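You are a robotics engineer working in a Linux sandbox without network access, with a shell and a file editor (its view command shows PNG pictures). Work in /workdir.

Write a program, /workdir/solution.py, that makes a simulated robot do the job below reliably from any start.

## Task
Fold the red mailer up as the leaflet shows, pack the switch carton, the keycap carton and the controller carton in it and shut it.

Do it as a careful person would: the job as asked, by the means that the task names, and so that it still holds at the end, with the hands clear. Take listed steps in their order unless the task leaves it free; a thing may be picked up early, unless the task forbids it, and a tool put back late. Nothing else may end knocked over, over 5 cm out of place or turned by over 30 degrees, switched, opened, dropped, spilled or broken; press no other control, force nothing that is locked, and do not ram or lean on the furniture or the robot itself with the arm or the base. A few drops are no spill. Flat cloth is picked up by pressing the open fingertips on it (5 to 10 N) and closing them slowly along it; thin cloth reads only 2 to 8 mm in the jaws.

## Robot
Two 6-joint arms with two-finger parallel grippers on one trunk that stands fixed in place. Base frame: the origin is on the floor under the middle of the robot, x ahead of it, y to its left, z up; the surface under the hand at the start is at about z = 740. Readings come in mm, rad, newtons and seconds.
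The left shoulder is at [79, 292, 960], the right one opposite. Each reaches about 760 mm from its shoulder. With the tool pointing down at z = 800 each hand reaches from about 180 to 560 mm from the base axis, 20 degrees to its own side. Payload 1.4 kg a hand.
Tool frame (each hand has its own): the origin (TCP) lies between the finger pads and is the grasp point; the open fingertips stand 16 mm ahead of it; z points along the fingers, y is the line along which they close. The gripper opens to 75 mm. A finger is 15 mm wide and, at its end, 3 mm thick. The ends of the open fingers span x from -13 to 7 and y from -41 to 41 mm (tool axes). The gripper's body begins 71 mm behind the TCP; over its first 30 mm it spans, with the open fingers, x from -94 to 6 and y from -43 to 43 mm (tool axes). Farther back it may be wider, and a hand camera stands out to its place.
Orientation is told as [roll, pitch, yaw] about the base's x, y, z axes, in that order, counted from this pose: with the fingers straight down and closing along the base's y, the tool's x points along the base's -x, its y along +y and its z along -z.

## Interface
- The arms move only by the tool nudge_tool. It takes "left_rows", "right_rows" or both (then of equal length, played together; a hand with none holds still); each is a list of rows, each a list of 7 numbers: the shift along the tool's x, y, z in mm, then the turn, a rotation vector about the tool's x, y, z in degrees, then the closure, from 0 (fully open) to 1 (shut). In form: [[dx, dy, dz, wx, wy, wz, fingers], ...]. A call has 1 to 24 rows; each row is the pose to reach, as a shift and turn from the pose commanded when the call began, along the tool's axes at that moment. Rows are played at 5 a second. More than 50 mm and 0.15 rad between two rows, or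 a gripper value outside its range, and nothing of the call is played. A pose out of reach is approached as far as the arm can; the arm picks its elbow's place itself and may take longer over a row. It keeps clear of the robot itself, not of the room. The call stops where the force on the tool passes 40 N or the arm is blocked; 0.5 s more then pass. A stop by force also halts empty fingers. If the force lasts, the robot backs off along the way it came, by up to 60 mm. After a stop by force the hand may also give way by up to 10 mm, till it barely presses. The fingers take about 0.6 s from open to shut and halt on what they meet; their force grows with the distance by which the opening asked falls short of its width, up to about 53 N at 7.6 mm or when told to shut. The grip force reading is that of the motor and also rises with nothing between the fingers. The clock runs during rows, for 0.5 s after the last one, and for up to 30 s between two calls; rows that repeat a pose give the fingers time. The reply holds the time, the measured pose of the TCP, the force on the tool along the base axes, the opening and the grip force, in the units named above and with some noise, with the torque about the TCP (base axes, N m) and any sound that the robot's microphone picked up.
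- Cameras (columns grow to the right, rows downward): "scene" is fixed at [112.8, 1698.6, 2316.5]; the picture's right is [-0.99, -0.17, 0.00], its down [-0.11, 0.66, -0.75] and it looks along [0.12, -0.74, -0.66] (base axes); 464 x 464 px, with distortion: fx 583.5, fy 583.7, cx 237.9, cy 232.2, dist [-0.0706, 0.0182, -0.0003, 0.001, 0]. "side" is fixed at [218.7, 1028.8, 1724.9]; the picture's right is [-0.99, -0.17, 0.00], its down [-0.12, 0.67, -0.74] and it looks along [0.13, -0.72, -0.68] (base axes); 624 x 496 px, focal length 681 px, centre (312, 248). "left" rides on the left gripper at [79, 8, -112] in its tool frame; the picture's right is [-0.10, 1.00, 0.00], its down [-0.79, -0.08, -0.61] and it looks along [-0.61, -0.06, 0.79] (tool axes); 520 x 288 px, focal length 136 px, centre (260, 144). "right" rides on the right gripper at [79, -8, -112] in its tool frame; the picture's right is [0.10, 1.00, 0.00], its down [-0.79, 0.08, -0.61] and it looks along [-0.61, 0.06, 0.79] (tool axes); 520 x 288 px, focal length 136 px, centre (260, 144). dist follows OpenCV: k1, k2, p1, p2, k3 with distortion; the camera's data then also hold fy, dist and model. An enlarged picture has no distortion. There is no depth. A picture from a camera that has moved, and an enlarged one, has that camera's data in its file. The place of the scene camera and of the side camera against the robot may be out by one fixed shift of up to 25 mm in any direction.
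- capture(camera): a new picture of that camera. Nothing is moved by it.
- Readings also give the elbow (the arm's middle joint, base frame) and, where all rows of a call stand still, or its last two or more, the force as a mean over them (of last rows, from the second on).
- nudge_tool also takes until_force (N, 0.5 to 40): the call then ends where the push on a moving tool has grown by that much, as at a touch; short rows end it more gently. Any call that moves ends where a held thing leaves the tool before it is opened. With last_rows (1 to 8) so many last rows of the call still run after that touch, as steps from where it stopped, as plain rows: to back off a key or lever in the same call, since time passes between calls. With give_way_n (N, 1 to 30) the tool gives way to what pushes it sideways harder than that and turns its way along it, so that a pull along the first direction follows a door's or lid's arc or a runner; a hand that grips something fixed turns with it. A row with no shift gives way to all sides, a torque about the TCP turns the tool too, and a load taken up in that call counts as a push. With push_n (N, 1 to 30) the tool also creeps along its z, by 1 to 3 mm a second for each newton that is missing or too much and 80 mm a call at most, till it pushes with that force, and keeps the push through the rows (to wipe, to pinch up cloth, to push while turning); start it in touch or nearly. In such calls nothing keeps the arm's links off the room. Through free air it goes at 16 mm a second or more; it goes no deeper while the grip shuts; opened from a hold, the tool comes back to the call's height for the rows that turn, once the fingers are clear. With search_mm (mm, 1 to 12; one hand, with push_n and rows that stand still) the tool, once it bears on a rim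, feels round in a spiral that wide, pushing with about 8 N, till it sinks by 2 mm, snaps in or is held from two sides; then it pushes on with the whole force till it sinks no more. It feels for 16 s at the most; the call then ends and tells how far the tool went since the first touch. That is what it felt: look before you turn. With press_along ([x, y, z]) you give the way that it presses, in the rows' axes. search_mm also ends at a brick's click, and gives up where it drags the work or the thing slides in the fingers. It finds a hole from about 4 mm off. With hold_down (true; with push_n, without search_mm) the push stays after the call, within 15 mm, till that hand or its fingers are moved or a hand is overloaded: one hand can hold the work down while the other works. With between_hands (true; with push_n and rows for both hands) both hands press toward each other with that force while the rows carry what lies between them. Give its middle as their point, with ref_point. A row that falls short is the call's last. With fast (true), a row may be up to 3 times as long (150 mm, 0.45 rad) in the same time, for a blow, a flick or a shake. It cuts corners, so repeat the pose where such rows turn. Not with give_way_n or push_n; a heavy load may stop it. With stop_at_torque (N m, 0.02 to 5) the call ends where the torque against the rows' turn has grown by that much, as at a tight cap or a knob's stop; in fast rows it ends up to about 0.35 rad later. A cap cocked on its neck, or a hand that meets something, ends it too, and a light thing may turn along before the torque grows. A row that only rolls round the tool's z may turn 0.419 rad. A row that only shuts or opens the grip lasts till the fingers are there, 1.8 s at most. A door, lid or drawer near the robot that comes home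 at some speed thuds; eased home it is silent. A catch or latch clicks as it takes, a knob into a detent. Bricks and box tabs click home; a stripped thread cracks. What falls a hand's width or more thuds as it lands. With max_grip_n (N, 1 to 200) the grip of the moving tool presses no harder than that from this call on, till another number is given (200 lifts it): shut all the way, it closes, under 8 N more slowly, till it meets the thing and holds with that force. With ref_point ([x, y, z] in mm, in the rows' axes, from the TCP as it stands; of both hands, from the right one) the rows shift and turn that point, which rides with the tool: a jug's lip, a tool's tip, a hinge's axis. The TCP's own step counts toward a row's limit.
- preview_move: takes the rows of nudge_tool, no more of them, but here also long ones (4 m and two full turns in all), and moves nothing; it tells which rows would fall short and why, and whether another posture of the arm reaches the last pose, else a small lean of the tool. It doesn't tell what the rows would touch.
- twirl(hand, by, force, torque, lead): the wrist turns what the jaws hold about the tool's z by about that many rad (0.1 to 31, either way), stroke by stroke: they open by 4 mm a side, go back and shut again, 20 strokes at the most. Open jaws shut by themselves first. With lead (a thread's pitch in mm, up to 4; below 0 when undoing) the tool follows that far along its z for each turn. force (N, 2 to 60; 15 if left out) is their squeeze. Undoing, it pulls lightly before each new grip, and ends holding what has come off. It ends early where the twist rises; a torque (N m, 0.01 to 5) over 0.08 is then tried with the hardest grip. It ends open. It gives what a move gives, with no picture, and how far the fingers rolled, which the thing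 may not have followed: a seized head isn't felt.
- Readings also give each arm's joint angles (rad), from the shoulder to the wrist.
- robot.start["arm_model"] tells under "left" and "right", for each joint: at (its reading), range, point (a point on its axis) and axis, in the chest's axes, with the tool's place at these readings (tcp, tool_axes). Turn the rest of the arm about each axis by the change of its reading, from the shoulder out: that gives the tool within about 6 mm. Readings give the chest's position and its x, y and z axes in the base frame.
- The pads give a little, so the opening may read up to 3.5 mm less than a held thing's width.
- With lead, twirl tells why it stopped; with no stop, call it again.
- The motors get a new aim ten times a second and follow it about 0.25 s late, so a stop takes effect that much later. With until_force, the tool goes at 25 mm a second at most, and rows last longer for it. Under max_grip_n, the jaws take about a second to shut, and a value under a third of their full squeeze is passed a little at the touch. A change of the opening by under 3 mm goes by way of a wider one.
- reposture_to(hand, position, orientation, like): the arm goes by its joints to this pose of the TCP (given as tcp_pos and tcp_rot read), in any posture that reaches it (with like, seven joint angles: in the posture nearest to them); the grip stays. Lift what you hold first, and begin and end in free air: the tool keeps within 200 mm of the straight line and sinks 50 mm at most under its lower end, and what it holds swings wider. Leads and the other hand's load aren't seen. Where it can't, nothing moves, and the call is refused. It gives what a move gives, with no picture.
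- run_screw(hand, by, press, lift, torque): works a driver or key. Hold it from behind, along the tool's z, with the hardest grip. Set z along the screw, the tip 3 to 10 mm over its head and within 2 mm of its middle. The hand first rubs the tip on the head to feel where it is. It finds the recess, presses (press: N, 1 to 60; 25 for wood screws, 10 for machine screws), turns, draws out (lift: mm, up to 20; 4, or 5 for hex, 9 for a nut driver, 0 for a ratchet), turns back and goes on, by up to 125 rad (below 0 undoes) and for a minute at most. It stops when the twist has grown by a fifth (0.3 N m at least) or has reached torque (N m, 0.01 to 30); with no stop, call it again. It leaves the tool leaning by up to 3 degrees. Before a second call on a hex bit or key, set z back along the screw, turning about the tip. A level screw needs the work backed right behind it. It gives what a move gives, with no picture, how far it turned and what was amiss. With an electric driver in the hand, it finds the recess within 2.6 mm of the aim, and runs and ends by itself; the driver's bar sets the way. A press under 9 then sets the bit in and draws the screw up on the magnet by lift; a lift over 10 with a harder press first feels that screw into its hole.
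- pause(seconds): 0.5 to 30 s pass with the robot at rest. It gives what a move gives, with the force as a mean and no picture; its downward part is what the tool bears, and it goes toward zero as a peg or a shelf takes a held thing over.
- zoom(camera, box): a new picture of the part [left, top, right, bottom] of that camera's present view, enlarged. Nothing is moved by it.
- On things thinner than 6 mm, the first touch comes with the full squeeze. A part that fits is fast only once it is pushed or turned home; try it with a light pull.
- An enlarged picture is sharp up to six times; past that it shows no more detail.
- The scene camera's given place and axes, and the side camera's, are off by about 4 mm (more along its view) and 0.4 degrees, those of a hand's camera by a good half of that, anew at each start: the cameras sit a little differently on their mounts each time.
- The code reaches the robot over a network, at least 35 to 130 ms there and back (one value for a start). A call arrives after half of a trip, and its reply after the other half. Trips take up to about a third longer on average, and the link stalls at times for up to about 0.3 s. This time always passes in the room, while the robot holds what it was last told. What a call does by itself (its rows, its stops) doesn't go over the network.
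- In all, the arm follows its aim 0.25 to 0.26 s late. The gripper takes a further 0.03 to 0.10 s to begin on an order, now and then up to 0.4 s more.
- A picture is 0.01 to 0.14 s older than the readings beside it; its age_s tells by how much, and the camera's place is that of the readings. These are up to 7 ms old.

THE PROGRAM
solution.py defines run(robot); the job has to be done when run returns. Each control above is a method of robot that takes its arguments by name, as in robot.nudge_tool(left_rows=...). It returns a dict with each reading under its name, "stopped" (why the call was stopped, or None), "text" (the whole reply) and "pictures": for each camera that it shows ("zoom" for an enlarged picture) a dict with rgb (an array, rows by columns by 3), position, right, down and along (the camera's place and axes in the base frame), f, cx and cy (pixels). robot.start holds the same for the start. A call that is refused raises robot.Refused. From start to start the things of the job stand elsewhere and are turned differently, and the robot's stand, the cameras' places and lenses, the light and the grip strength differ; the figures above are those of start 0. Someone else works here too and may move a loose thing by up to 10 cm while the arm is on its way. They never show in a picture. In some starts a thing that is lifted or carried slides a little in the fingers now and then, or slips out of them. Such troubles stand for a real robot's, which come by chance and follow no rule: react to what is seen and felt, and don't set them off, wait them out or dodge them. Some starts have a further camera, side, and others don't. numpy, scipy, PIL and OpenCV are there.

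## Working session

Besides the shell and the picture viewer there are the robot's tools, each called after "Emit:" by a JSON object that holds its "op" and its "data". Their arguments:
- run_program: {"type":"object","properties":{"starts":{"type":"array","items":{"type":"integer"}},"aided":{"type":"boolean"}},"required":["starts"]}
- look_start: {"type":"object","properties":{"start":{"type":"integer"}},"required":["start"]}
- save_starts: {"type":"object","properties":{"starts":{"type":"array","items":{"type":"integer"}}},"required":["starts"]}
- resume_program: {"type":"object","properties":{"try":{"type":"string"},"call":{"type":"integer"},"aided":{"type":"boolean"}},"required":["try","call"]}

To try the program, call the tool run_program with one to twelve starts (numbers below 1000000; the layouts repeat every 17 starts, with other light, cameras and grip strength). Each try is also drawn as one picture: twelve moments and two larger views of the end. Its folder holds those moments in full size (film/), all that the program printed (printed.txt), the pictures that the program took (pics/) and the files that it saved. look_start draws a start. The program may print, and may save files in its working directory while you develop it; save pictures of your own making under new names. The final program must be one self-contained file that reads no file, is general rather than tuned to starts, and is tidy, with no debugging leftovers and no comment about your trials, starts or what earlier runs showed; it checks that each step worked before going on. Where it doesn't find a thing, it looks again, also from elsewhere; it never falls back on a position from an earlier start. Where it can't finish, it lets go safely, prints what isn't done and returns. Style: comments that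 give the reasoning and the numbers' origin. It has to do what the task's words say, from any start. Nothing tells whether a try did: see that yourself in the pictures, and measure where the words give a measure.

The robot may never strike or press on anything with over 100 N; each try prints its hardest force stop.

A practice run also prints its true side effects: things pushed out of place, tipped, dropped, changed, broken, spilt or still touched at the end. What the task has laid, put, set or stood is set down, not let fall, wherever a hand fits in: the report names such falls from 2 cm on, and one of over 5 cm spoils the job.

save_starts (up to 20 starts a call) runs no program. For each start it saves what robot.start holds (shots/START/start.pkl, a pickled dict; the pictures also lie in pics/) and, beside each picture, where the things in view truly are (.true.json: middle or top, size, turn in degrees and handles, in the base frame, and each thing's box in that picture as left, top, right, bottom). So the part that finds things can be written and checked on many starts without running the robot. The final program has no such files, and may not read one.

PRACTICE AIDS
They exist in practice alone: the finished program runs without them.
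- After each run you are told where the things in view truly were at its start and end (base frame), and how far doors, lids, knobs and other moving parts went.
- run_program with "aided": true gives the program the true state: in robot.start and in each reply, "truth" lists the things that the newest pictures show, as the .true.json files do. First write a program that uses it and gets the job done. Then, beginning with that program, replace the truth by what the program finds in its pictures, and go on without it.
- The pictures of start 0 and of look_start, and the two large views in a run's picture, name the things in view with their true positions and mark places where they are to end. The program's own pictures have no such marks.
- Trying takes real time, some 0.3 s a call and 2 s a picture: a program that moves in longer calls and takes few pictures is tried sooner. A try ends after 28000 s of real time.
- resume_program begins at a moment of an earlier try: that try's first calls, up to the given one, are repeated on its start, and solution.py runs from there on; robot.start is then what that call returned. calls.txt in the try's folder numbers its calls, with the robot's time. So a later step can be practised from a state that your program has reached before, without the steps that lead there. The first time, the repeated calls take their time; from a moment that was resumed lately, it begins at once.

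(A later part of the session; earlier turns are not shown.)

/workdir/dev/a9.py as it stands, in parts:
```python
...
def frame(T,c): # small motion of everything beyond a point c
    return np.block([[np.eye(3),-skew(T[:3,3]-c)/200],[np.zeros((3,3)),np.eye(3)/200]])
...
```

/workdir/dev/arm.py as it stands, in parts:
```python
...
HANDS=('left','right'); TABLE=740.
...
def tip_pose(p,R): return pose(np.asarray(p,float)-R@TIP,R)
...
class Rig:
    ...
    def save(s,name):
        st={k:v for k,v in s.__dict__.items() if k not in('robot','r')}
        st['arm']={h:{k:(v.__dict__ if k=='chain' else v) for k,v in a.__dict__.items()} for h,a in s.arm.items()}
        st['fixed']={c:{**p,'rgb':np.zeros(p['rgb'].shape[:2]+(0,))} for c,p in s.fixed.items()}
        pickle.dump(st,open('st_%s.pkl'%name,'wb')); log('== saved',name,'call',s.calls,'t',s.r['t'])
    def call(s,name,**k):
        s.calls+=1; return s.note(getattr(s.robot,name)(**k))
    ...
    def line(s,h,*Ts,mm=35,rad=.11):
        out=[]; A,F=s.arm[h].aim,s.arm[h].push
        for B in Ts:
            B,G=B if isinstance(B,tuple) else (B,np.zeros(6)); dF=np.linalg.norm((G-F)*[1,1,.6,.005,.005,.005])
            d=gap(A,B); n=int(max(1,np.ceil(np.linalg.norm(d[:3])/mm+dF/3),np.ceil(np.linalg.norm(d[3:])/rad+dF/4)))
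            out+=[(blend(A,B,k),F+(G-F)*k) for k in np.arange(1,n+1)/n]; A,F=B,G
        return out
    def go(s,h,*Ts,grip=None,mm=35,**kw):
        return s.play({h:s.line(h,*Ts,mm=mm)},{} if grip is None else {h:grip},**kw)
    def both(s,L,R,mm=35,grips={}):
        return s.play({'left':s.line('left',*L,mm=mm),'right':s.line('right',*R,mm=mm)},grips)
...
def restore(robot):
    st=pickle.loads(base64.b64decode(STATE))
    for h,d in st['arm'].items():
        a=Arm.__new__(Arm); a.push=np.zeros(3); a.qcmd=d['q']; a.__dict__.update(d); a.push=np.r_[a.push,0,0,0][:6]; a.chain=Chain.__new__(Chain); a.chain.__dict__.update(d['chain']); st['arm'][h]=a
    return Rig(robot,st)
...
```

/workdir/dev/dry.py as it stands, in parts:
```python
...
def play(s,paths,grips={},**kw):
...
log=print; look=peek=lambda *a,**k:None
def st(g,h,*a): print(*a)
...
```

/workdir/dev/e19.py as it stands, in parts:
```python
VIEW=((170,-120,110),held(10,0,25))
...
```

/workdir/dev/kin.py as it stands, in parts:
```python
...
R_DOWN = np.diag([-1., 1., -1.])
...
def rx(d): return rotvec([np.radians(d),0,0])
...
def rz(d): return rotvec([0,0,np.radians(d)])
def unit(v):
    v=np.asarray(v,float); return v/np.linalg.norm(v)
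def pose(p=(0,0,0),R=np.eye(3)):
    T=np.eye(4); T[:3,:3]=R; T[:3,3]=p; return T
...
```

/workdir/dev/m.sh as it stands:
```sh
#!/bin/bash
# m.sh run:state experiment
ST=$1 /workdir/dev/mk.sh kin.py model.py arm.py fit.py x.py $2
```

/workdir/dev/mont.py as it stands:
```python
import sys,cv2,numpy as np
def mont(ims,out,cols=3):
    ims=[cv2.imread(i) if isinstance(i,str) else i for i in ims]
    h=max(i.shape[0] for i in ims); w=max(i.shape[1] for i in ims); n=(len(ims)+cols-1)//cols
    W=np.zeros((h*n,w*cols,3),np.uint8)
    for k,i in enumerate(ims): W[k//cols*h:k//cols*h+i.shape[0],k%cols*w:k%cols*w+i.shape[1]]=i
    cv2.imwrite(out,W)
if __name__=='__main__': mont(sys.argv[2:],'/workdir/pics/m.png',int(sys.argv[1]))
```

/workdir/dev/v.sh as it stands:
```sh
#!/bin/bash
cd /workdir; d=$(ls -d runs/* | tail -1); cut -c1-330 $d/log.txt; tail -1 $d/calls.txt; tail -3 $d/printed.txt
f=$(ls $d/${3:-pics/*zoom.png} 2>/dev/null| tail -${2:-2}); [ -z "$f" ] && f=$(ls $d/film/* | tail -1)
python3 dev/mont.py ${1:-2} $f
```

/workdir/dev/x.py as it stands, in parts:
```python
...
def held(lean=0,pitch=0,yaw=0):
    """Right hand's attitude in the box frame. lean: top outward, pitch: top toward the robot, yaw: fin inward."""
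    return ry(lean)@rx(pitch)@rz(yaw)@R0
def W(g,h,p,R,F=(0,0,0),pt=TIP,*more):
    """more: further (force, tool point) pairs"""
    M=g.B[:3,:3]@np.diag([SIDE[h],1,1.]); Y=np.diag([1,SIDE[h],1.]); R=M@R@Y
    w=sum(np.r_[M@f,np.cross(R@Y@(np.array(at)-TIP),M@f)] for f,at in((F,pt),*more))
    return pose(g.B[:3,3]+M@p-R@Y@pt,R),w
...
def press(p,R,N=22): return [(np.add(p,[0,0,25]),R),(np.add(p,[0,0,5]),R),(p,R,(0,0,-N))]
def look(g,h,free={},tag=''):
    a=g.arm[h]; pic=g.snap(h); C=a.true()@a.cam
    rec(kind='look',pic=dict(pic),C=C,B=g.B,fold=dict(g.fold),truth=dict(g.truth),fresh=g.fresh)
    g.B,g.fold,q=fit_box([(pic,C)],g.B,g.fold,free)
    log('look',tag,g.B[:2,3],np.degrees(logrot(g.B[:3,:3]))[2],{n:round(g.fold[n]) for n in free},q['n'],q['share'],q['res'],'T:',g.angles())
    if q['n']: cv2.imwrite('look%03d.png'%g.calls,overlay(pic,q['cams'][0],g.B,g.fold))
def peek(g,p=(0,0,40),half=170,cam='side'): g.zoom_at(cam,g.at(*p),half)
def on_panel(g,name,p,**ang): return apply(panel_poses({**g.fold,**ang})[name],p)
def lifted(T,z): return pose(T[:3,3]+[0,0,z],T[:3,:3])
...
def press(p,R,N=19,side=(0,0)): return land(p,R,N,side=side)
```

View /workdir/pics/m.png

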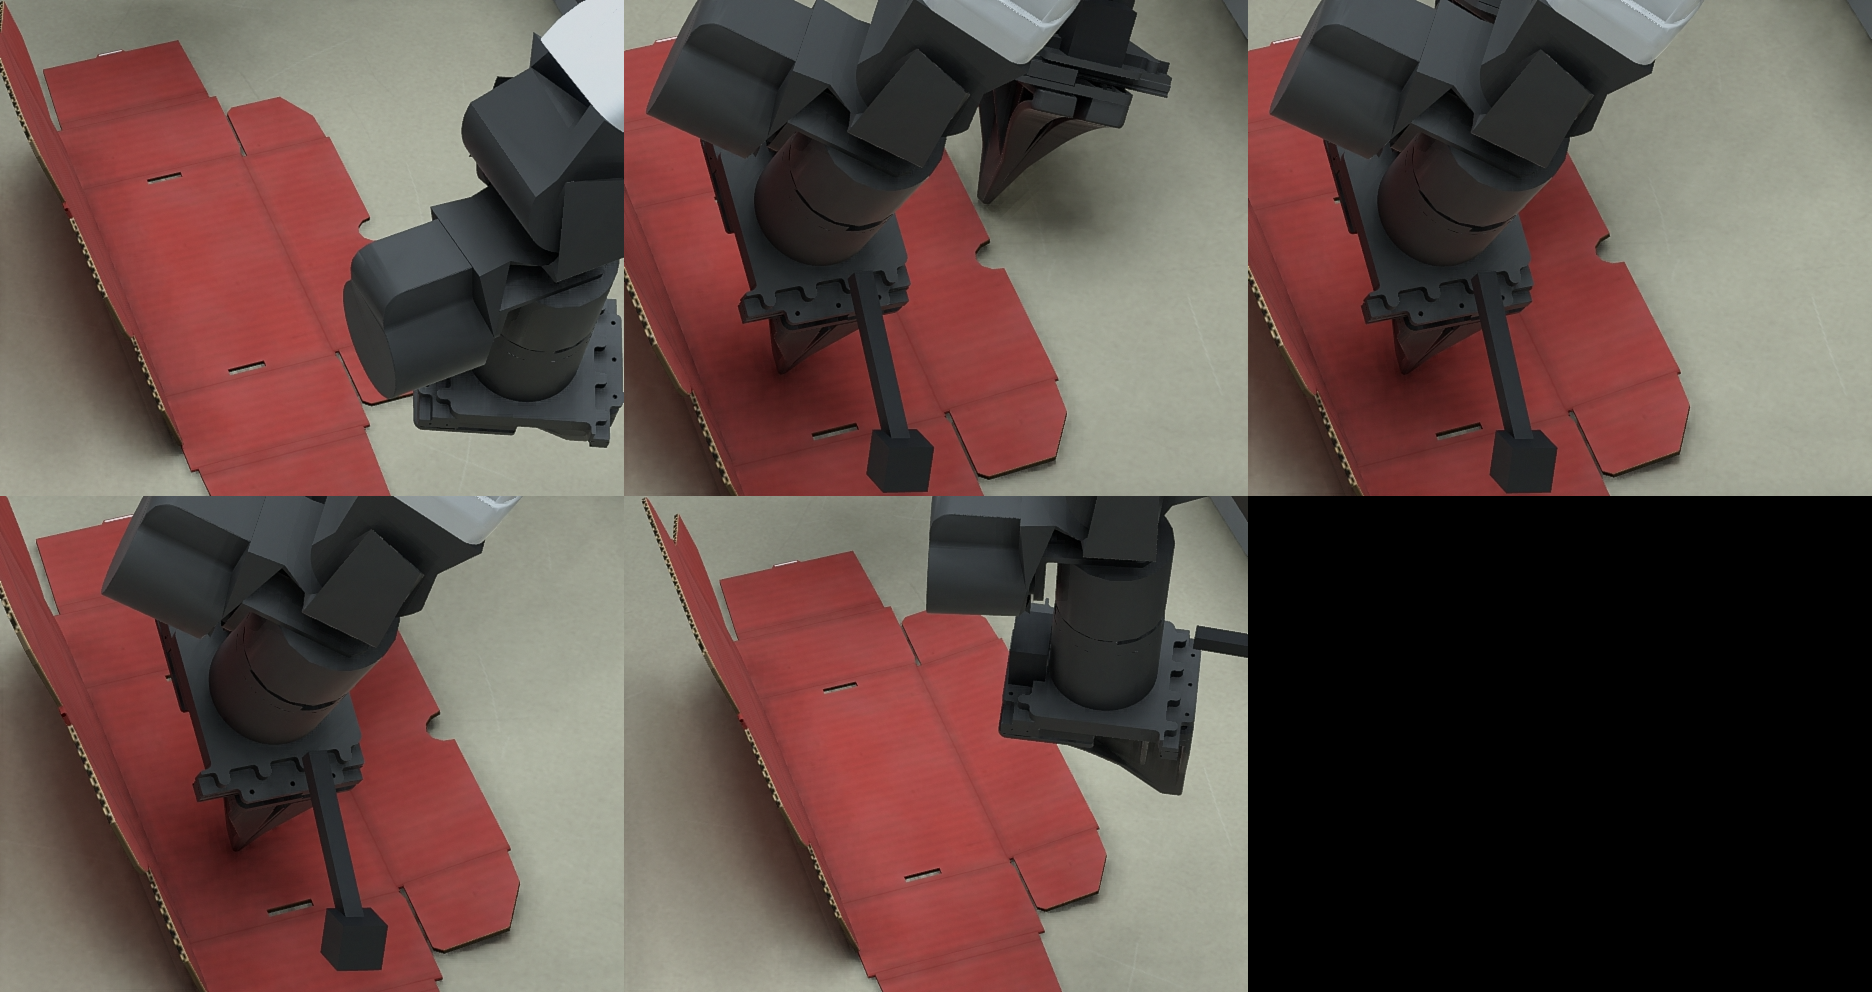

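View /workdir/pics/leaf.png

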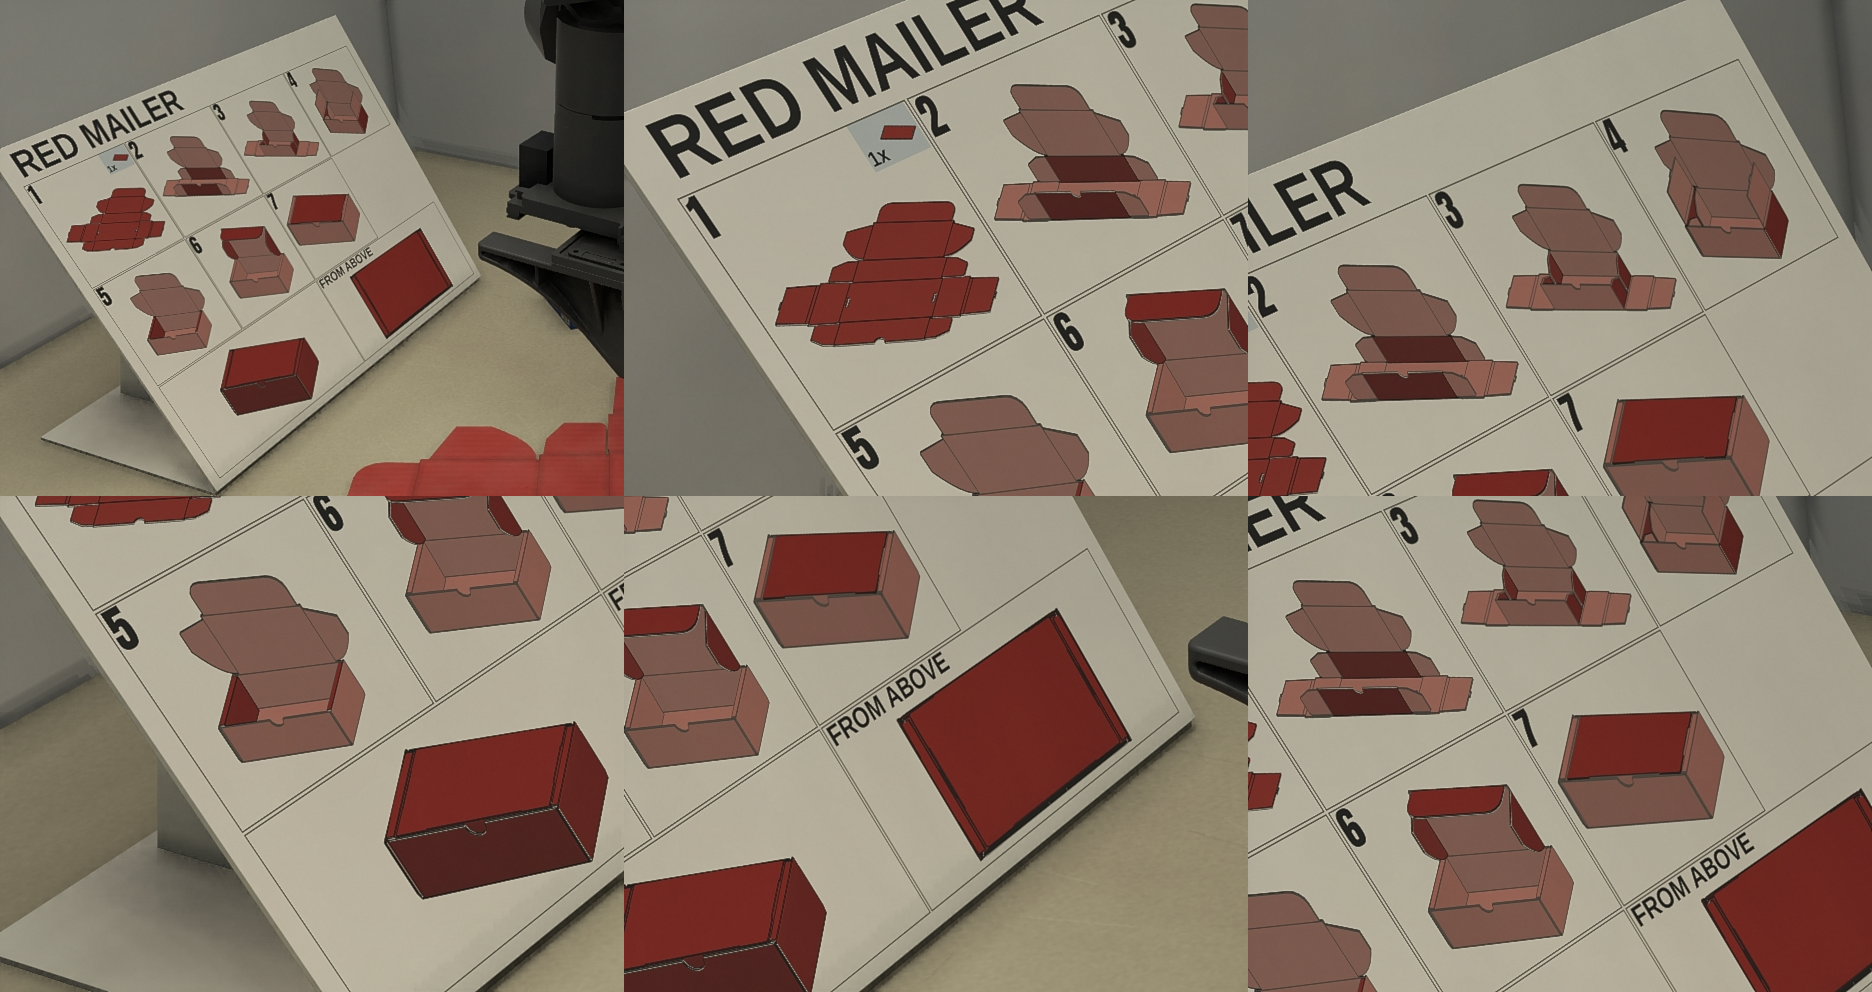

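```bash
cd /workdir/dev && cat > e20.py <<'E'
def park(g):
    for h,(x,y,yaw),to in(('left',(494,246,55),(430,370)),('right',(473,-212,7),(480,-370)),('right',(354,-318,-103+180),(370,-370))):
        T=tip_pose([x+1,y,744],rz(yaw)@R_DOWN); U=tip_pose([*to,744.5],R_DOWN)
        g.go(h,lifted(T,60),lifted(T,30),T,T,grip=0); g.go(h,T,T,grip=1,max_grip_n=20); log(g.r[h+'_gripper_width'],g.r[h+'_grip_force'])
        g.go(h,lifted(T,25),lifted(U,25),lifted(U,5),U,U); g.go(h,U,grip=0.2,max_grip_n=200); g.go(h,lifted(U,60))
    for h in HANDS: g.arm[h].grip=1
    both(g,'right',[VIEW],[VIEW])
def run(robot):
    g=restore(robot); g.fold={}; park(g); look(g,'right'); g.save('parked')
    hold=held(30,0,90); c=(6,0,13)
    def P(b,R,N,c=c,r=196,T=None):
        lid=np.interp(b,[0,14,25],[0,10,9]); p=on_panel(g,'wingR',(103,r,3),back=b,lid=lid); d=unit((p-[0,51.5,0])*[0,1,1])
        T=np.interp(b,[0,14,25],[0,2,1.5]) if T is None else T; return (p,R,-N*d+T*np.array([0,-d[2],d[1]])+[-.3*N*d[1],0,0],c)
    R=held(8,18,-10)
    both(g,'right',[((105,205,40),R,O,c),((105,205,9),R,O,c),((105,203,3),R,(0,0,-1),c)],press((5,-20,3),hold,18))
    go(g,'right',((103,196,3),R,(-.5,-2,-1),c),((103,196,3),R,(-1.2,-4.5,-1),c),*[P(b,held(8,max(18,b+14),-10),4.5) for b in (0,1,2,4,6,8,10,12,14,16,18,21,24,27,31,35,39)]); peek(g,(0,120,40),200); st(g,'right','pass1')
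    p=P(39,R,0)[0]; go(g,'right',(p+[5,15,10],held(8,45,-10),O,c),((106,215,60),R,O,c),((105,208,8),R,O,c)); st(g,'right','off')
    pin=held(40,8,90)
    go(g,'left',((5,-20,30),hold),*press((20,-70,3),pin,19)); g.save('p1')
    c2=(6,0,2); H=np.array([0,-51.5,1.5])
    def Q(f,b,R,k=1,r=196):
        p=on_panel(g,'wingR',(103,r,3),back=b,lid=8*k); a=p-[0,51.5,1.5]; Mb=230; Fz=(295-Mb)/103; F=k*np.array([-.5,(a[1]*Fz-Mb)/a[2],Fz])
        return (H+rx(f)@(p-H),R,rx(f)@F,c2)
    R2=held(15,8,-10)
    go(g,'right',((103,196,19),R,(-1,-3,0),c2),*[P(b,R,4,c2) for b in(10,14,18,24)],Q(5,30,R),Q(12,36,R),Q(20,38,R),Q(30,38,R)); peek(g,(0,60,80),220); st(g,'right','30')
    go(g,'right',*[Q(f,38,R2) for f in(40,50,60)]); peek(g,(0,0,100),220); st(g,'right','60')
    g.call('pause',seconds=3)
    go(g,'right',*[Q(f,b,R2,k,r) for f,b,k,r in((50,32,.6,196),(40,25,.3,197),(30,18,0,200),(20,12,0,210))],((150,220,100),R)); peek(g,(0,60,80),220); st(g,'right','off')
    go(g,'left',*[(on_panel(g,'front',(20,-70,3),front=f),pin,(0,0,-N)) for f,N in((0,8),(0,3),(6,2),(12,2),(18,2),(24,1.5),(30,1),(40,0))],((25,-60,50),pin),((170,-100,110),held(10,0,25))); peek(g,(0,60,40),220); st(g,'left','eased')
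    g.fold=dict(front=25,back=16); look(g,'left',dict(front=15,back=15,lid=5,wingR=8)); g.save('tilted')
E
python3 dry.py 9:cal e20.py; ./m.sh 9:cal e20.py
```

```text
63 0
63 0
63 0Traceback (most recent call last):
  File "/workdir/dev/dry.py", line 47, in <module>
    run(R_)
    ~~~^^^^
  File "e20.py", line 9, in run
    d=np.linalg.norm(D-s[...,None]*t,axis=2).min(1)
                                 ^^^^^^^
  File "e20.py", line 7, in park
    def poly_dist(Y,pl):
    
NameError: name 'VIEW' is not defined
```

```bash
cd /workdir/dev && echo "VIEW=((170,-120,110),held(10,0,25))" >> x.py && python3 dry.py 9:cal e20.py; ./m.sh 9:cal e20.py
```

```text
63 0
63 0
63 0
save parked t+ 27.799999999999997
pass1
off
save p1 t+ 42.599999999999994
30
60
off
eased
save tilted t+ 55.599999999999994
```

Emit:
{"op": "resume_program", "data": {"try": "009_start3", "call": 33, "aided": true}}

```text
start 3: the program ran to its end; ended at 88 s after 16 calls; force stops 0; side effects: none; picture: runs/038_start3/film.png
truly, at the start (base frame, mm): red mailer middle [313.0, 25.0, 741.0], turned -89.0 degrees; switch carton middle [493.0, 246.0, 749.0], turned -125.0 degrees; red mailer inside top [317.0, 25.0, 743.0], turned -89.0 degrees; keycap carton middle [352.0, -318.0, 748.0], turned -103.0 degrees; controller carton middle [471.0, -212.0, 748.0], turned -173.0 degrees; red mailer right inner wall middle [317.0, -161.0, 741.0], turned to -0.0 degrees (shut 90.0, open 0.0); red mailer right wall top middle [316.0, -130.0, 741.0], turned to -0.0 degrees (shut 90.0, open 0.0); red mailer right outer wall middle [316.0, -97.0, 741.0], turned to -0.0 degrees (shut 90.0, open 0.0); red mailer right back ear middle [394.0, -85.0, 741.0], turned to 0.0 degrees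 (shut 90.0, open 0.0); red mailer right front ear middle [236.0, -89.0, 741.0], turned to -0.0 degrees (shut 90.0, open 0.0); red mailer left front ear middle [231.0, 135.0, 741.0], turned to -0.0 degrees (shut 90.0, open 0.0); red mailer front wall middle [232.0, 23.0, 741.0], turned to 0.0 degrees (shut 90.0, open 0.0); red mailer right lid wing middle [475.0, -74.0, 741.0], turned to 0.0 degrees (shut 90.0, open 0.0); red mailer left outer wall middle [309.0, 147.0, 741.0], turned to -0.0 degrees (shut 90.0, open 0.0); red mailer left wall top middle [309.0, 180.0, 741.0], turned to -0.0 degrees (shut 90.0, open 0.0); red mailer left inner wall middle [308.0, 211.0, 741.0], turned to -0.0 degrees (shut 90.0, open 0.0)
truly, at the end (base frame, mm): red mailer middle [313.0, 25.0, 741.0], turned -89.0 degrees; switch carton middle [426.0, 372.0, 749.0], turned 180.0 degrees; red mailer inside top [317.0, 25.0, 743.0], turned -89.0 degrees; keycap carton middle [367.0, -370.0, 748.0], turned 180.0 degrees; controller carton middle [478.0, -371.0, 748.0], turned -180.0 degrees; red mailer left front ear middle [231.0, 135.0, 741.0], turned to -0.0 degrees (shut 90.0, open 0.0); red mailer right front ear middle [236.0, -89.0, 741.0], turned to -0.0 degrees (shut 90.0, open 0.0); red mailer left inner wall middle [308.0, 211.0, 741.0], turned to -0.0 degrees (shut 90.0, open 0.0); red mailer left wall top middle [309.0, 180.0, 741.0], turned to -0.0 degrees (shut 90.0, open 0.0); red mailer left outer wall middle [309.0, 147.0, 741.0], turned to -0.0 degrees (shut 90.0, open 0.0); red mailer right inner wall middle [317.0, -161.0, 741.0], turned to -0.0 degrees (shut 90.0, open 0.0); red mailer right wall top middle [316.0, -130.0, 741.0], turned to -0.0 degrees (shut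 90.0, open 0.0); red mailer right outer wall middle [316.0, -97.0, 741.0], turned to -0.0 degrees (shut 90.0, open 0.0); red mailer front wall middle [232.0, 23.0, 741.0], turned to 0.0 degrees (shut 90.0, open 0.0); red mailer left back ear middle [389.0, 139.0, 741.0], turned to 0.0 degrees (shut 90.0, open 0.0); red mailer right back ear middle [394.0, -85.0, 741.0], turned to 0.0 degrees (shut 90.0, open 0.0)
truly, parts that move: red mailer right inner wall turns from 90 (shut) to 0 (open) degrees: -0 at the start, -0 to -0 on the way, -0 at the end; red mailer right wall top turns from 90 (shut) to 0 (open) degrees: -0 at the start, -0 to -0 on the way, -0 at the end; red mailer right outer wall turns from 90 (shut) to 0 (open) degrees: -0 at the start, -0 to -0 on the way, -0 at the end; red mailer right back ear turns from 90 (shut) to 0 (open) degrees: 0 at the start, 0 to 0 on the way, 0 at the end; red mailer right front ear turns from 90 (shut) to 0 (open) degrees: -0 at the start, -0 to -0 on the way, -0 at the end; red mailer left front ear turns from 90 (shut) to 0 (open) degrees: -0 at the start, -0 to -0 on the way, -0 at the end; red mailer front wall turns from 90 (shut) to 0 (open) degrees: 0 at the start, 0 to 0 on the way, 0 at the end; red mailer right lid wing turns from 90 (shut) to 0 (open) degrees: 0 at the start, 0 to 0 on the way, 0 at the end
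```

```bash
cd /workdir/dev && ./v.sh 3 6
```

```text
37.7 16.7
31.2 17.0
39.0 16.5
  !! None ["left hand out of reach, approached as far as the arm can: row 9 (row 9: the arm would meet the robot's body; short by 20.0 mm and 0.035 rad)"]
EXC Stop('short') [436, 411, 409, 369, 217, 202]
49 87.9 s nudge_tool
```

View /workdir/pics/m.png

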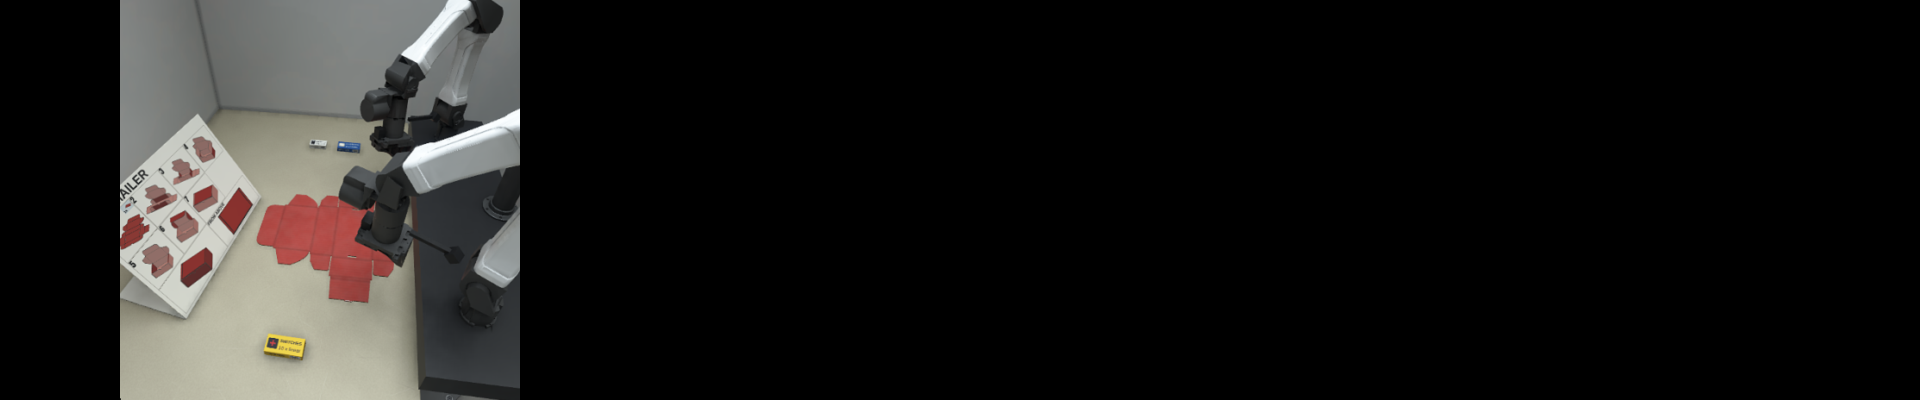

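```bash
cd /workdir/dev && cat >> x.py <<'E'
def home(g,*hs,x=325,y=170,z=110):
    """Viewing pose, fixed in the robot's frame."""
    B=g.B; g.B=pose([x,0,TABLE],rz(-90)); P={h:g.line(h,W(g,h,(y,0,z),held(10,0,25))) for h in hs or HANDS}; g.B=B; g.play(P)
E
sed -i "s/both(g,'right',\[VIEW\],\[VIEW\])/home(g)/; s/,((170,-100,110),held(10,0,25))); peek/); home(g,'left'); peek/" e20.py && python3 dry.py 9:cal e20.py | tail -8; ./m.sh 9:cal e20.py
```

```text
pass1
off
save p1 t+ 42.199999999999996
30
60
off
eased
save tilted t+ 55.5
```

Emit:
{"op": "resume_program", "data": {"try": "009_start3", "call": 33, "aided": true}}

```text
start 3: the program ran to its end; ended at 103 s after 22 calls; force stops 0; side effects: spares box front is still touched; picture: runs/039_start3/film.png
truly, at the start (base frame, mm): red mailer middle [313.0, 25.0, 741.0], turned -89.0 degrees; switch carton middle [493.0, 246.0, 749.0], turned -125.0 degrees; red mailer inside top [317.0, 25.0, 743.0], turned -89.0 degrees; keycap carton middle [352.0, -318.0, 748.0], turned -103.0 degrees; controller carton middle [471.0, -212.0, 748.0], turned -173.0 degrees; red mailer right inner wall middle [317.0, -161.0, 741.0], turned to -0.0 degrees (shut 90.0, open 0.0); red mailer right wall top middle [316.0, -130.0, 741.0], turned to -0.0 degrees (shut 90.0, open 0.0); red mailer right outer wall middle [316.0, -97.0, 741.0], turned to -0.0 degrees (shut 90.0, open 0.0); red mailer right back ear middle [394.0, -85.0, 741.0], turned to 0.0 degrees (shut 90.0, open 0.0); red mailer right front ear middle [236.0, -89.0, 741.0], turned to -0.0 degrees (shut 90.0, open 0.0); red mailer left front ear middle [231.0, 135.0, 741.0], turned to -0.0 degrees (shut 90.0, open 0.0); red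 mailer front wall middle [232.0, 23.0, 741.0], turned to 0.0 degrees (shut 90.0, open 0.0); red mailer right lid wing middle [475.0, -74.0, 741.0], turned to 0.0 degrees (shut 90.0, open 0.0); red mailer left outer wall middle [309.0, 147.0, 741.0], turned to -0.0 degrees (shut 90.0, open 0.0); red mailer left wall top middle [309.0, 180.0, 741.0], turned to -0.0 degrees (shut 90.0, open 0.0); red mailer left inner wall middle [308.0, 211.0, 741.0], turned to -0.0 degrees (shut 90.0, open 0.0)
truly, at the end (base frame, mm): red mailer middle [309.0, 28.0, 741.0], turned -89.0 degrees; switch carton middle [425.0, 372.0, 749.0], turned -180.0 degrees; red mailer inside top [313.0, 28.0, 743.0], turned -89.0 degrees; keycap carton middle [366.0, -369.0, 748.0], turned -180.0 degrees; controller carton middle [478.0, -372.0, 748.0], turned 180.0 degrees; red mailer front wall middle [229.0, 27.0, 741.0], turned to 0.0 degrees (shut 90.0, open 0.0); red mailer right lid wing middle [469.0, -73.0, 757.0], turned to 0.1 degrees (shut 90.0, open 0.0); red mailer left front ear middle [229.0, 139.0, 741.0], turned to 0.0 degrees (shut 90.0, open 0.0); red mailer tuck flap middle [542.0, 31.0, 767.0], turned to 0.0 degrees (shut 90.0, open 0.0); red mailer lid middle [468.0, 30.0, 757.0], turned to -1.3 degrees (shut 90.0, open 0.0); red mailer left outer wall middle [308.0, 151.0, 741.0], turned to 0.0 degrees (shut 90.0, open 0.0); red mailer right back ear middle [390.0, -83.0, 746.0], turned to 0.0 degrees (shut 90.0, open 0.0); red mailer right front ear middle [232.0, -85.0, 742.0], turned to 0.0 degrees (shut 90.0, open 0.0); red mailer left wall top middle [307.0, 183.0, 742.0], turned to -0.0 degrees (shut 90.0, open 0.0); red mailer back wall middle [390.0, 29.0,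 746.0], turned to 9.0 degrees (shut 90.0, open 0.0); red mailer right outer wall middle [311.0, -94.0, 742.0], turned to 0.0 degrees (shut 90.0, open 0.0)
truly, parts that move: red mailer right inner wall turns from 90 (shut) to 0 (open) degrees: -0 at the start, -0 to -0 on the way, -0 at the end; red mailer right wall top turns from 90 (shut) to 0 (open) degrees: -0 at the start, -0 to -0 on the way, -0 at the end; red mailer right outer wall turns from 90 (shut) to 0 (open) degrees: -0 at the start, -0 to -0 on the way, 0 at the end; red mailer right back ear turns from 90 (shut) to 0 (open) degrees: 0 at the start, 0 to 0 on the way, 0 at the end; red mailer right front ear turns from 90 (shut) to 0 (open) degrees: -0 at the start, -0 to -0 on the way, 0 at the end; red mailer left front ear turns from 90 (shut) to 0 (open) degrees: -0 at the start, -0 to -0 on the way, 0 at the end; red mailer front wall turns from 90 (shut) to 0 (open) degrees: 0 at the start, 0 to 0 on the way, 0 at the end; red mailer right lid wing turns from 90 (shut) to 0 (open) degrees: 0 at the start, 0 to 8 on the way, 0.1 at the end
```

```bash
cd /workdir/dev && ./v.sh 3 6
```

```text
37.7 16.5
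31.4 16.4
38.9 16.8
look  [315.3, 25.0] -88.64 {} 236 0.68 0.06 T:  | 313 25 741 y-89 t0
== saved parked call 50 t 87.0
pass1 [105.6, 158.4, 102.3] F [-0.7, -5.7, -0.7] back=34 lid=12 wingR=8 | 312 25 741 y-89 t0
off [106.0, 213.1, 5.4] F [0.2, -0.2, 0.5] back=8 lid=-1 | 312 25 741 y-89 t0
  !! None ["left hand out of reach, approached as far as the arm can: row 16 (row 16: the arm would meet the robot's body; short by 23.0 mm and 0.087 rad)"]
EXC Stop('short') [439, 424, 366, 215, 202]
55 103.2 s nudge_tool
```

View /workdir/pics/m.png

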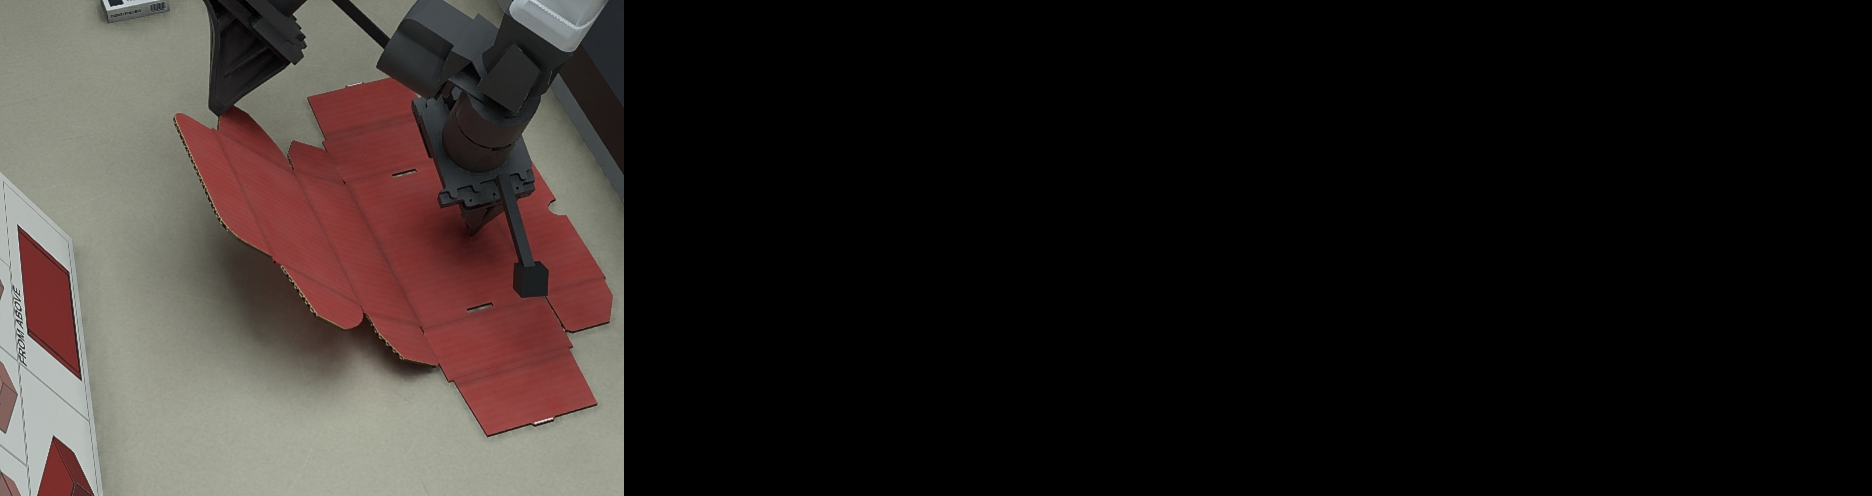

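```bash
cd /workdir/dev && cat e11.py e12.py; cut -c1-200 ../runs/019_*/log.txt ../runs/020_*/log.txt ../runs/021_*/log.txt
```

```text
def curl(g,th,N,T,Rm,v=18,r=56):
    t=np.radians(th); er=np.array([np.cos(t),0,np.sin(t)]); et=np.array([-np.sin(t),0,np.cos(t)])
    p=np.array([151.3+6.8*np.cos(t/2),v,1.5+6.8*np.sin(t/2)])+r*er-3*et
    return W(g,*p,Rm,-N*er+T*et)
def run(robot):
    g=restore(robot); B=g.B[:3,:3].T
    hl=rx(-25)@R_DOWN
    def Rr(lean,pitch): return B@rx(lean)@ry(pitch)@R_DOWN
    c=(5,0,15.5)
    g.both([W(g,-70,15,30,hl),W(g,-70,15,8,hl),W(g,-70,15,3,hl,(0,0,-22))],[PW(g,(225,18,40),Rr(0,-15),pt=c),PW(g,(222,18,6),Rr(0,-15),pt=c),PW(g,(221,18,0),Rr(0,-15),(0,0,-1),c)])
    g.zoom_at('side',g.at(150,0,30),110)
    g.go('right',PW(g,(216,18,0),Rr(0,-15),(-2,0,-1),c),PW(g,(216,18,0),Rr(0,-15),(-6,0,-1),c),*[PW(g,(216,18,z),Rr(0,-15),(-6,0,0),c) for z in(3,7,12)],PW(g,(215,18,18),Rr(0,22),(-6,0,-.3),c),
      *[PW(g,(215-z*z/120,18,z),Rr(lean,22),(-6,0,-1.2),c) for lean,z in((20,24),(35,30),(45,34),(55,34))]); st(g,'right','lean')
    Rm=rx(55)@ry(22)@R_DOWN
    for t,N in((40,5),(50,3),(60,2)):
        g.go('right',curl(g,t-5,N+.5,1.5,Rm),curl(g,t,N,1.5,Rm)); st(g,'right',t)
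    g.zoom_at('side',g.at(180,25,30),60)
    Rm=rx(55)@R_DOWN
    g.go('right',curl(g,60,0,1.5,Rm,r=40)); st(g,'right','in');g.save('under')
    for top in(60,90,120):
        P=[curl(g,t,0,1.5,Rm,r=40) for t in np.arange(60,top+1,10)]
        g.go('right',*P); st(g,'right','fold',top)
        g.go('right',*P[::-1],curl(g,20,0,0,Rm,r=40)); st(g,'right','  back')
    g.call('pause',seconds=10); st(g,'right','  10s')
    g.call('pause',seconds=30); st(g,'right','  40s')
    g.zoom_at('side',g.at(150,0,30),110); g.save('set')
def run(robot):
    g=restore(robot); B=g.B[:3,:3].T
    g.zoom_at('side',g.at(120,0,30),110)
    def P(a,F=0):
        t=np.radians(a); u,z=polar(48,a,4)
        return W(g,u,10,z,rx(55 if a<100 else 55+(a-100)*.3)@R_DOWN,F*np.array([-np.sin(t),0,np.cos(t)]))
    def way(a0,a1): return [P(a) for a in np.linspace(a0,a1,int(abs(a1-a0)/10)+2)]
    def now(*a): log(*a,g.truth['right outer wall']['now'],g.truth['right wall top']['now'],g.B[:3,:3].T@g.arm['right'].felt())
    g.go('right',*way(60,148)); now('fold')
    g.call('pause',seconds=25); now('held')
    g.go('right',*way(148,55)); now('back')
    for k in range(2):
        g.go('right',*way(55,148)); now('fold')
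        g.go('right',*way(148,55)); now('back')
    g.go('right',*way(55,150),P(155,8)); now('hard')
    g.zoom_at('side',g.at(80,0,30),90)
    g.go('right',*way(148,55)); now('back')
    g.call('pause',seconds=30); now('30s')
    g.save('set')
lean [205.8, 21.2, 32.0] F [-6.7, 0.1, -1.4] innerR=14 outerR=1 topR=14 | 313 25 741 y-88 t0
40 [206.5, 21.1, 31.5] F [-5.6, -0.6, -1.2] innerR=14 outerR=1 topR=14 | 313 25 741 y-88 t0
50 [202.0, 20.3, 40.3] F [-5.0, -0.7, -1.1] innerR=15 outerR=3 topR=18 | 313 25 741 y-88 t0
60 [186.5, 19.0, 48.5] F [-1.2, -0.0, 0.5] innerR=9 outerR=12 topR=24 | 313 25 741 y-88 t0
in [178.7, 19.6, 39.1] F [-0.7, -0.2, 0.6] innerR=8 outerR=12 topR=23 | 313 25 741 y-88 t0
== saved under call 41 t 60.8
fold 60 [179.2, 19.9, 39.1] F [-1.0, -0.3, 0.4] innerR=8 outerR=12 topR=23 | 313 25 741 y-88 t0
  back [197.5, 17.7, 12.3] F [0.2, -0.2, 0.3] innerR=3 outerR=4 topR=13 | 313 25 741 y-88 t0
fold 90 [158.9, 17.5, 45.0] F [-0.8, -0.0, 0.6] innerR=5 outerR=27 topR=20 | 313 25 741 y-88 t0
  back [196.9, 18.1, 13.2] F [-0.1, 0.1, -0.1] innerR=1 outerR=9 topR=11 | 313 25 741 y-88 t0
fold 120 [142.2, 17.1, 40.6] F [-4.0, 0.3, -1.5] innerR=1 outerR=37 topR=14 | 313 25 741 y-88 t0
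  back [197.1, 18.0, 13.1] F [-0.1, 0.0, -0.2] innerR=1 outerR=15 topR=11 | 313 25 741 y-88 t0
  10s [197.1, 18.0, 13.1] F [-0.1, 0.0, -0.2] innerR=1 outerR=15 topR=11 | 313 25 741 y-88 t0
  40s [197.1, 18.0, 13.1] F [-0.1, 0.0, -0.2] innerR=1 outerR=15 topR=11 | 313 25 741 y-88 t0
== saved set call 50 t 112.8
45 [134.4, 8.6, 29.7] F [-0.8, 0.1, 0.6] innerR=5 outerR=37 topR=12 | 313 25 741 y-89 t0
fold 60 [126.1, 9.3, 37.1] F [-1.1, -0.2, 0.9] innerR=3 outerR=48 topR=9 | 313 25 741 y-89 t0
  back [141.5, 11.5, 17.0] F [-0.6, -0.1, 0.1] innerR=4 outerR=31 topR=11 | 313 25 741 y-89 t0
fold 75 [114.7, 8.5, 42.6] F [-1.7, 0.3, 0.7] innerR=3 outerR=64 topR=9 | 313 25 741 y-89 t0
  back [140.2, 9.9, 20.5] F [-0.7, 0.1, 0.3] innerR=3 outerR=35 topR=9 | 313 25 741 y-89 t0
fold 90 [100.8, 8.8, 46.7] F [-1.5, 0.3, 0.6] innerR=3 outerR=81 topR=9 | 313 25 741 y-89 t0
  back [136.5, 10.3, 26.3] F [-0.1, 0.1, 0.2] innerR=3 outerR=38 topR=9 | 313 25 741 y-89 t0
fold 105 [86.7, 9.1, 48.2] F [-1.5, 0.2, -0.0] innerR=3 outerR=98 topR=9 | 313 25 741 y-89 t0
  back [133.7, 10.2, 31.1] F [-0.4, 0.1, -0.1] innerR=3 outerR=47 topR=9 | 313 25 741 y-89 t0
fold 120 [73.4, 9.0, 45.7] F [-1.4, 0.1, -0.3] innerR=3 outerR=114 topR=9 | 313 25 741 y-89 t0
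  back [129.8, 9.4, 35.0] F [0.5, -0.2, 0.4] innerR=3 outerR=56 topR=9 | 313 25 741 y-89 t0
fold 135 [62.1, 8.6, 39.2] F [-1.4, 0.2, -0.4] innerR=3 outerR=131 topR=9 | 313 25 741 y-89 t0
  back [125.7, 9.0, 38.5] F [0.6, -0.1, 0.6] innerR=3 outerR=65 topR=9 | 313 25 741 y-89 t0
fold 150 [55.8, 8.4, 34.4] F [-4.5, 0.1, -2.4] innerR=3 outerR=140 topR=9 | 313 25 741 y-89 t0
  back [121.9, 9.9, 41.1] F [0.9, -0.4, 0.8] innerR=3 outerR=73 topR=9 | 313 25 741 y-89 t0
  back [121.8, 10.0, 41.3] F [0.7, -0.2, 0.6] innerR=3 outerR=73 topR=9 | 313 25 741 y-89 t0
  30s [121.7, 10.4, 41.4] F [0.7, -0.3, 0.6] innerR=3 outerR=73 topR=9 | 313 25 741 y-89 t0
== saved set call 78 t 189.0
fold 140.2 9.2 [-3.4, 0.2, -1.8]
held 139.9 9.1 [-3.4, 0.3, -1.9]
back 82.8 9.1 [-0.3, 0.3, 0.2]
fold 140.0 9.1 [-3.5, 0.5, -1.4]
back 82.9 9.1 [0.7, 0.1, 0.3]
fold 140.3 9.1 [-3.5, 0.3, -1.4]
back 83.0 9.1 [-0.1, 0.2, 0.1]
hard 141.7 9.1 [-9.6, 0.5, -9.6]
back 83.5 9.1 [0.2, 0.0, 0.4]
30s 83.5 9.1 [0.2, -0.0, 0.3]
== saved set call 90 t 270.1
```

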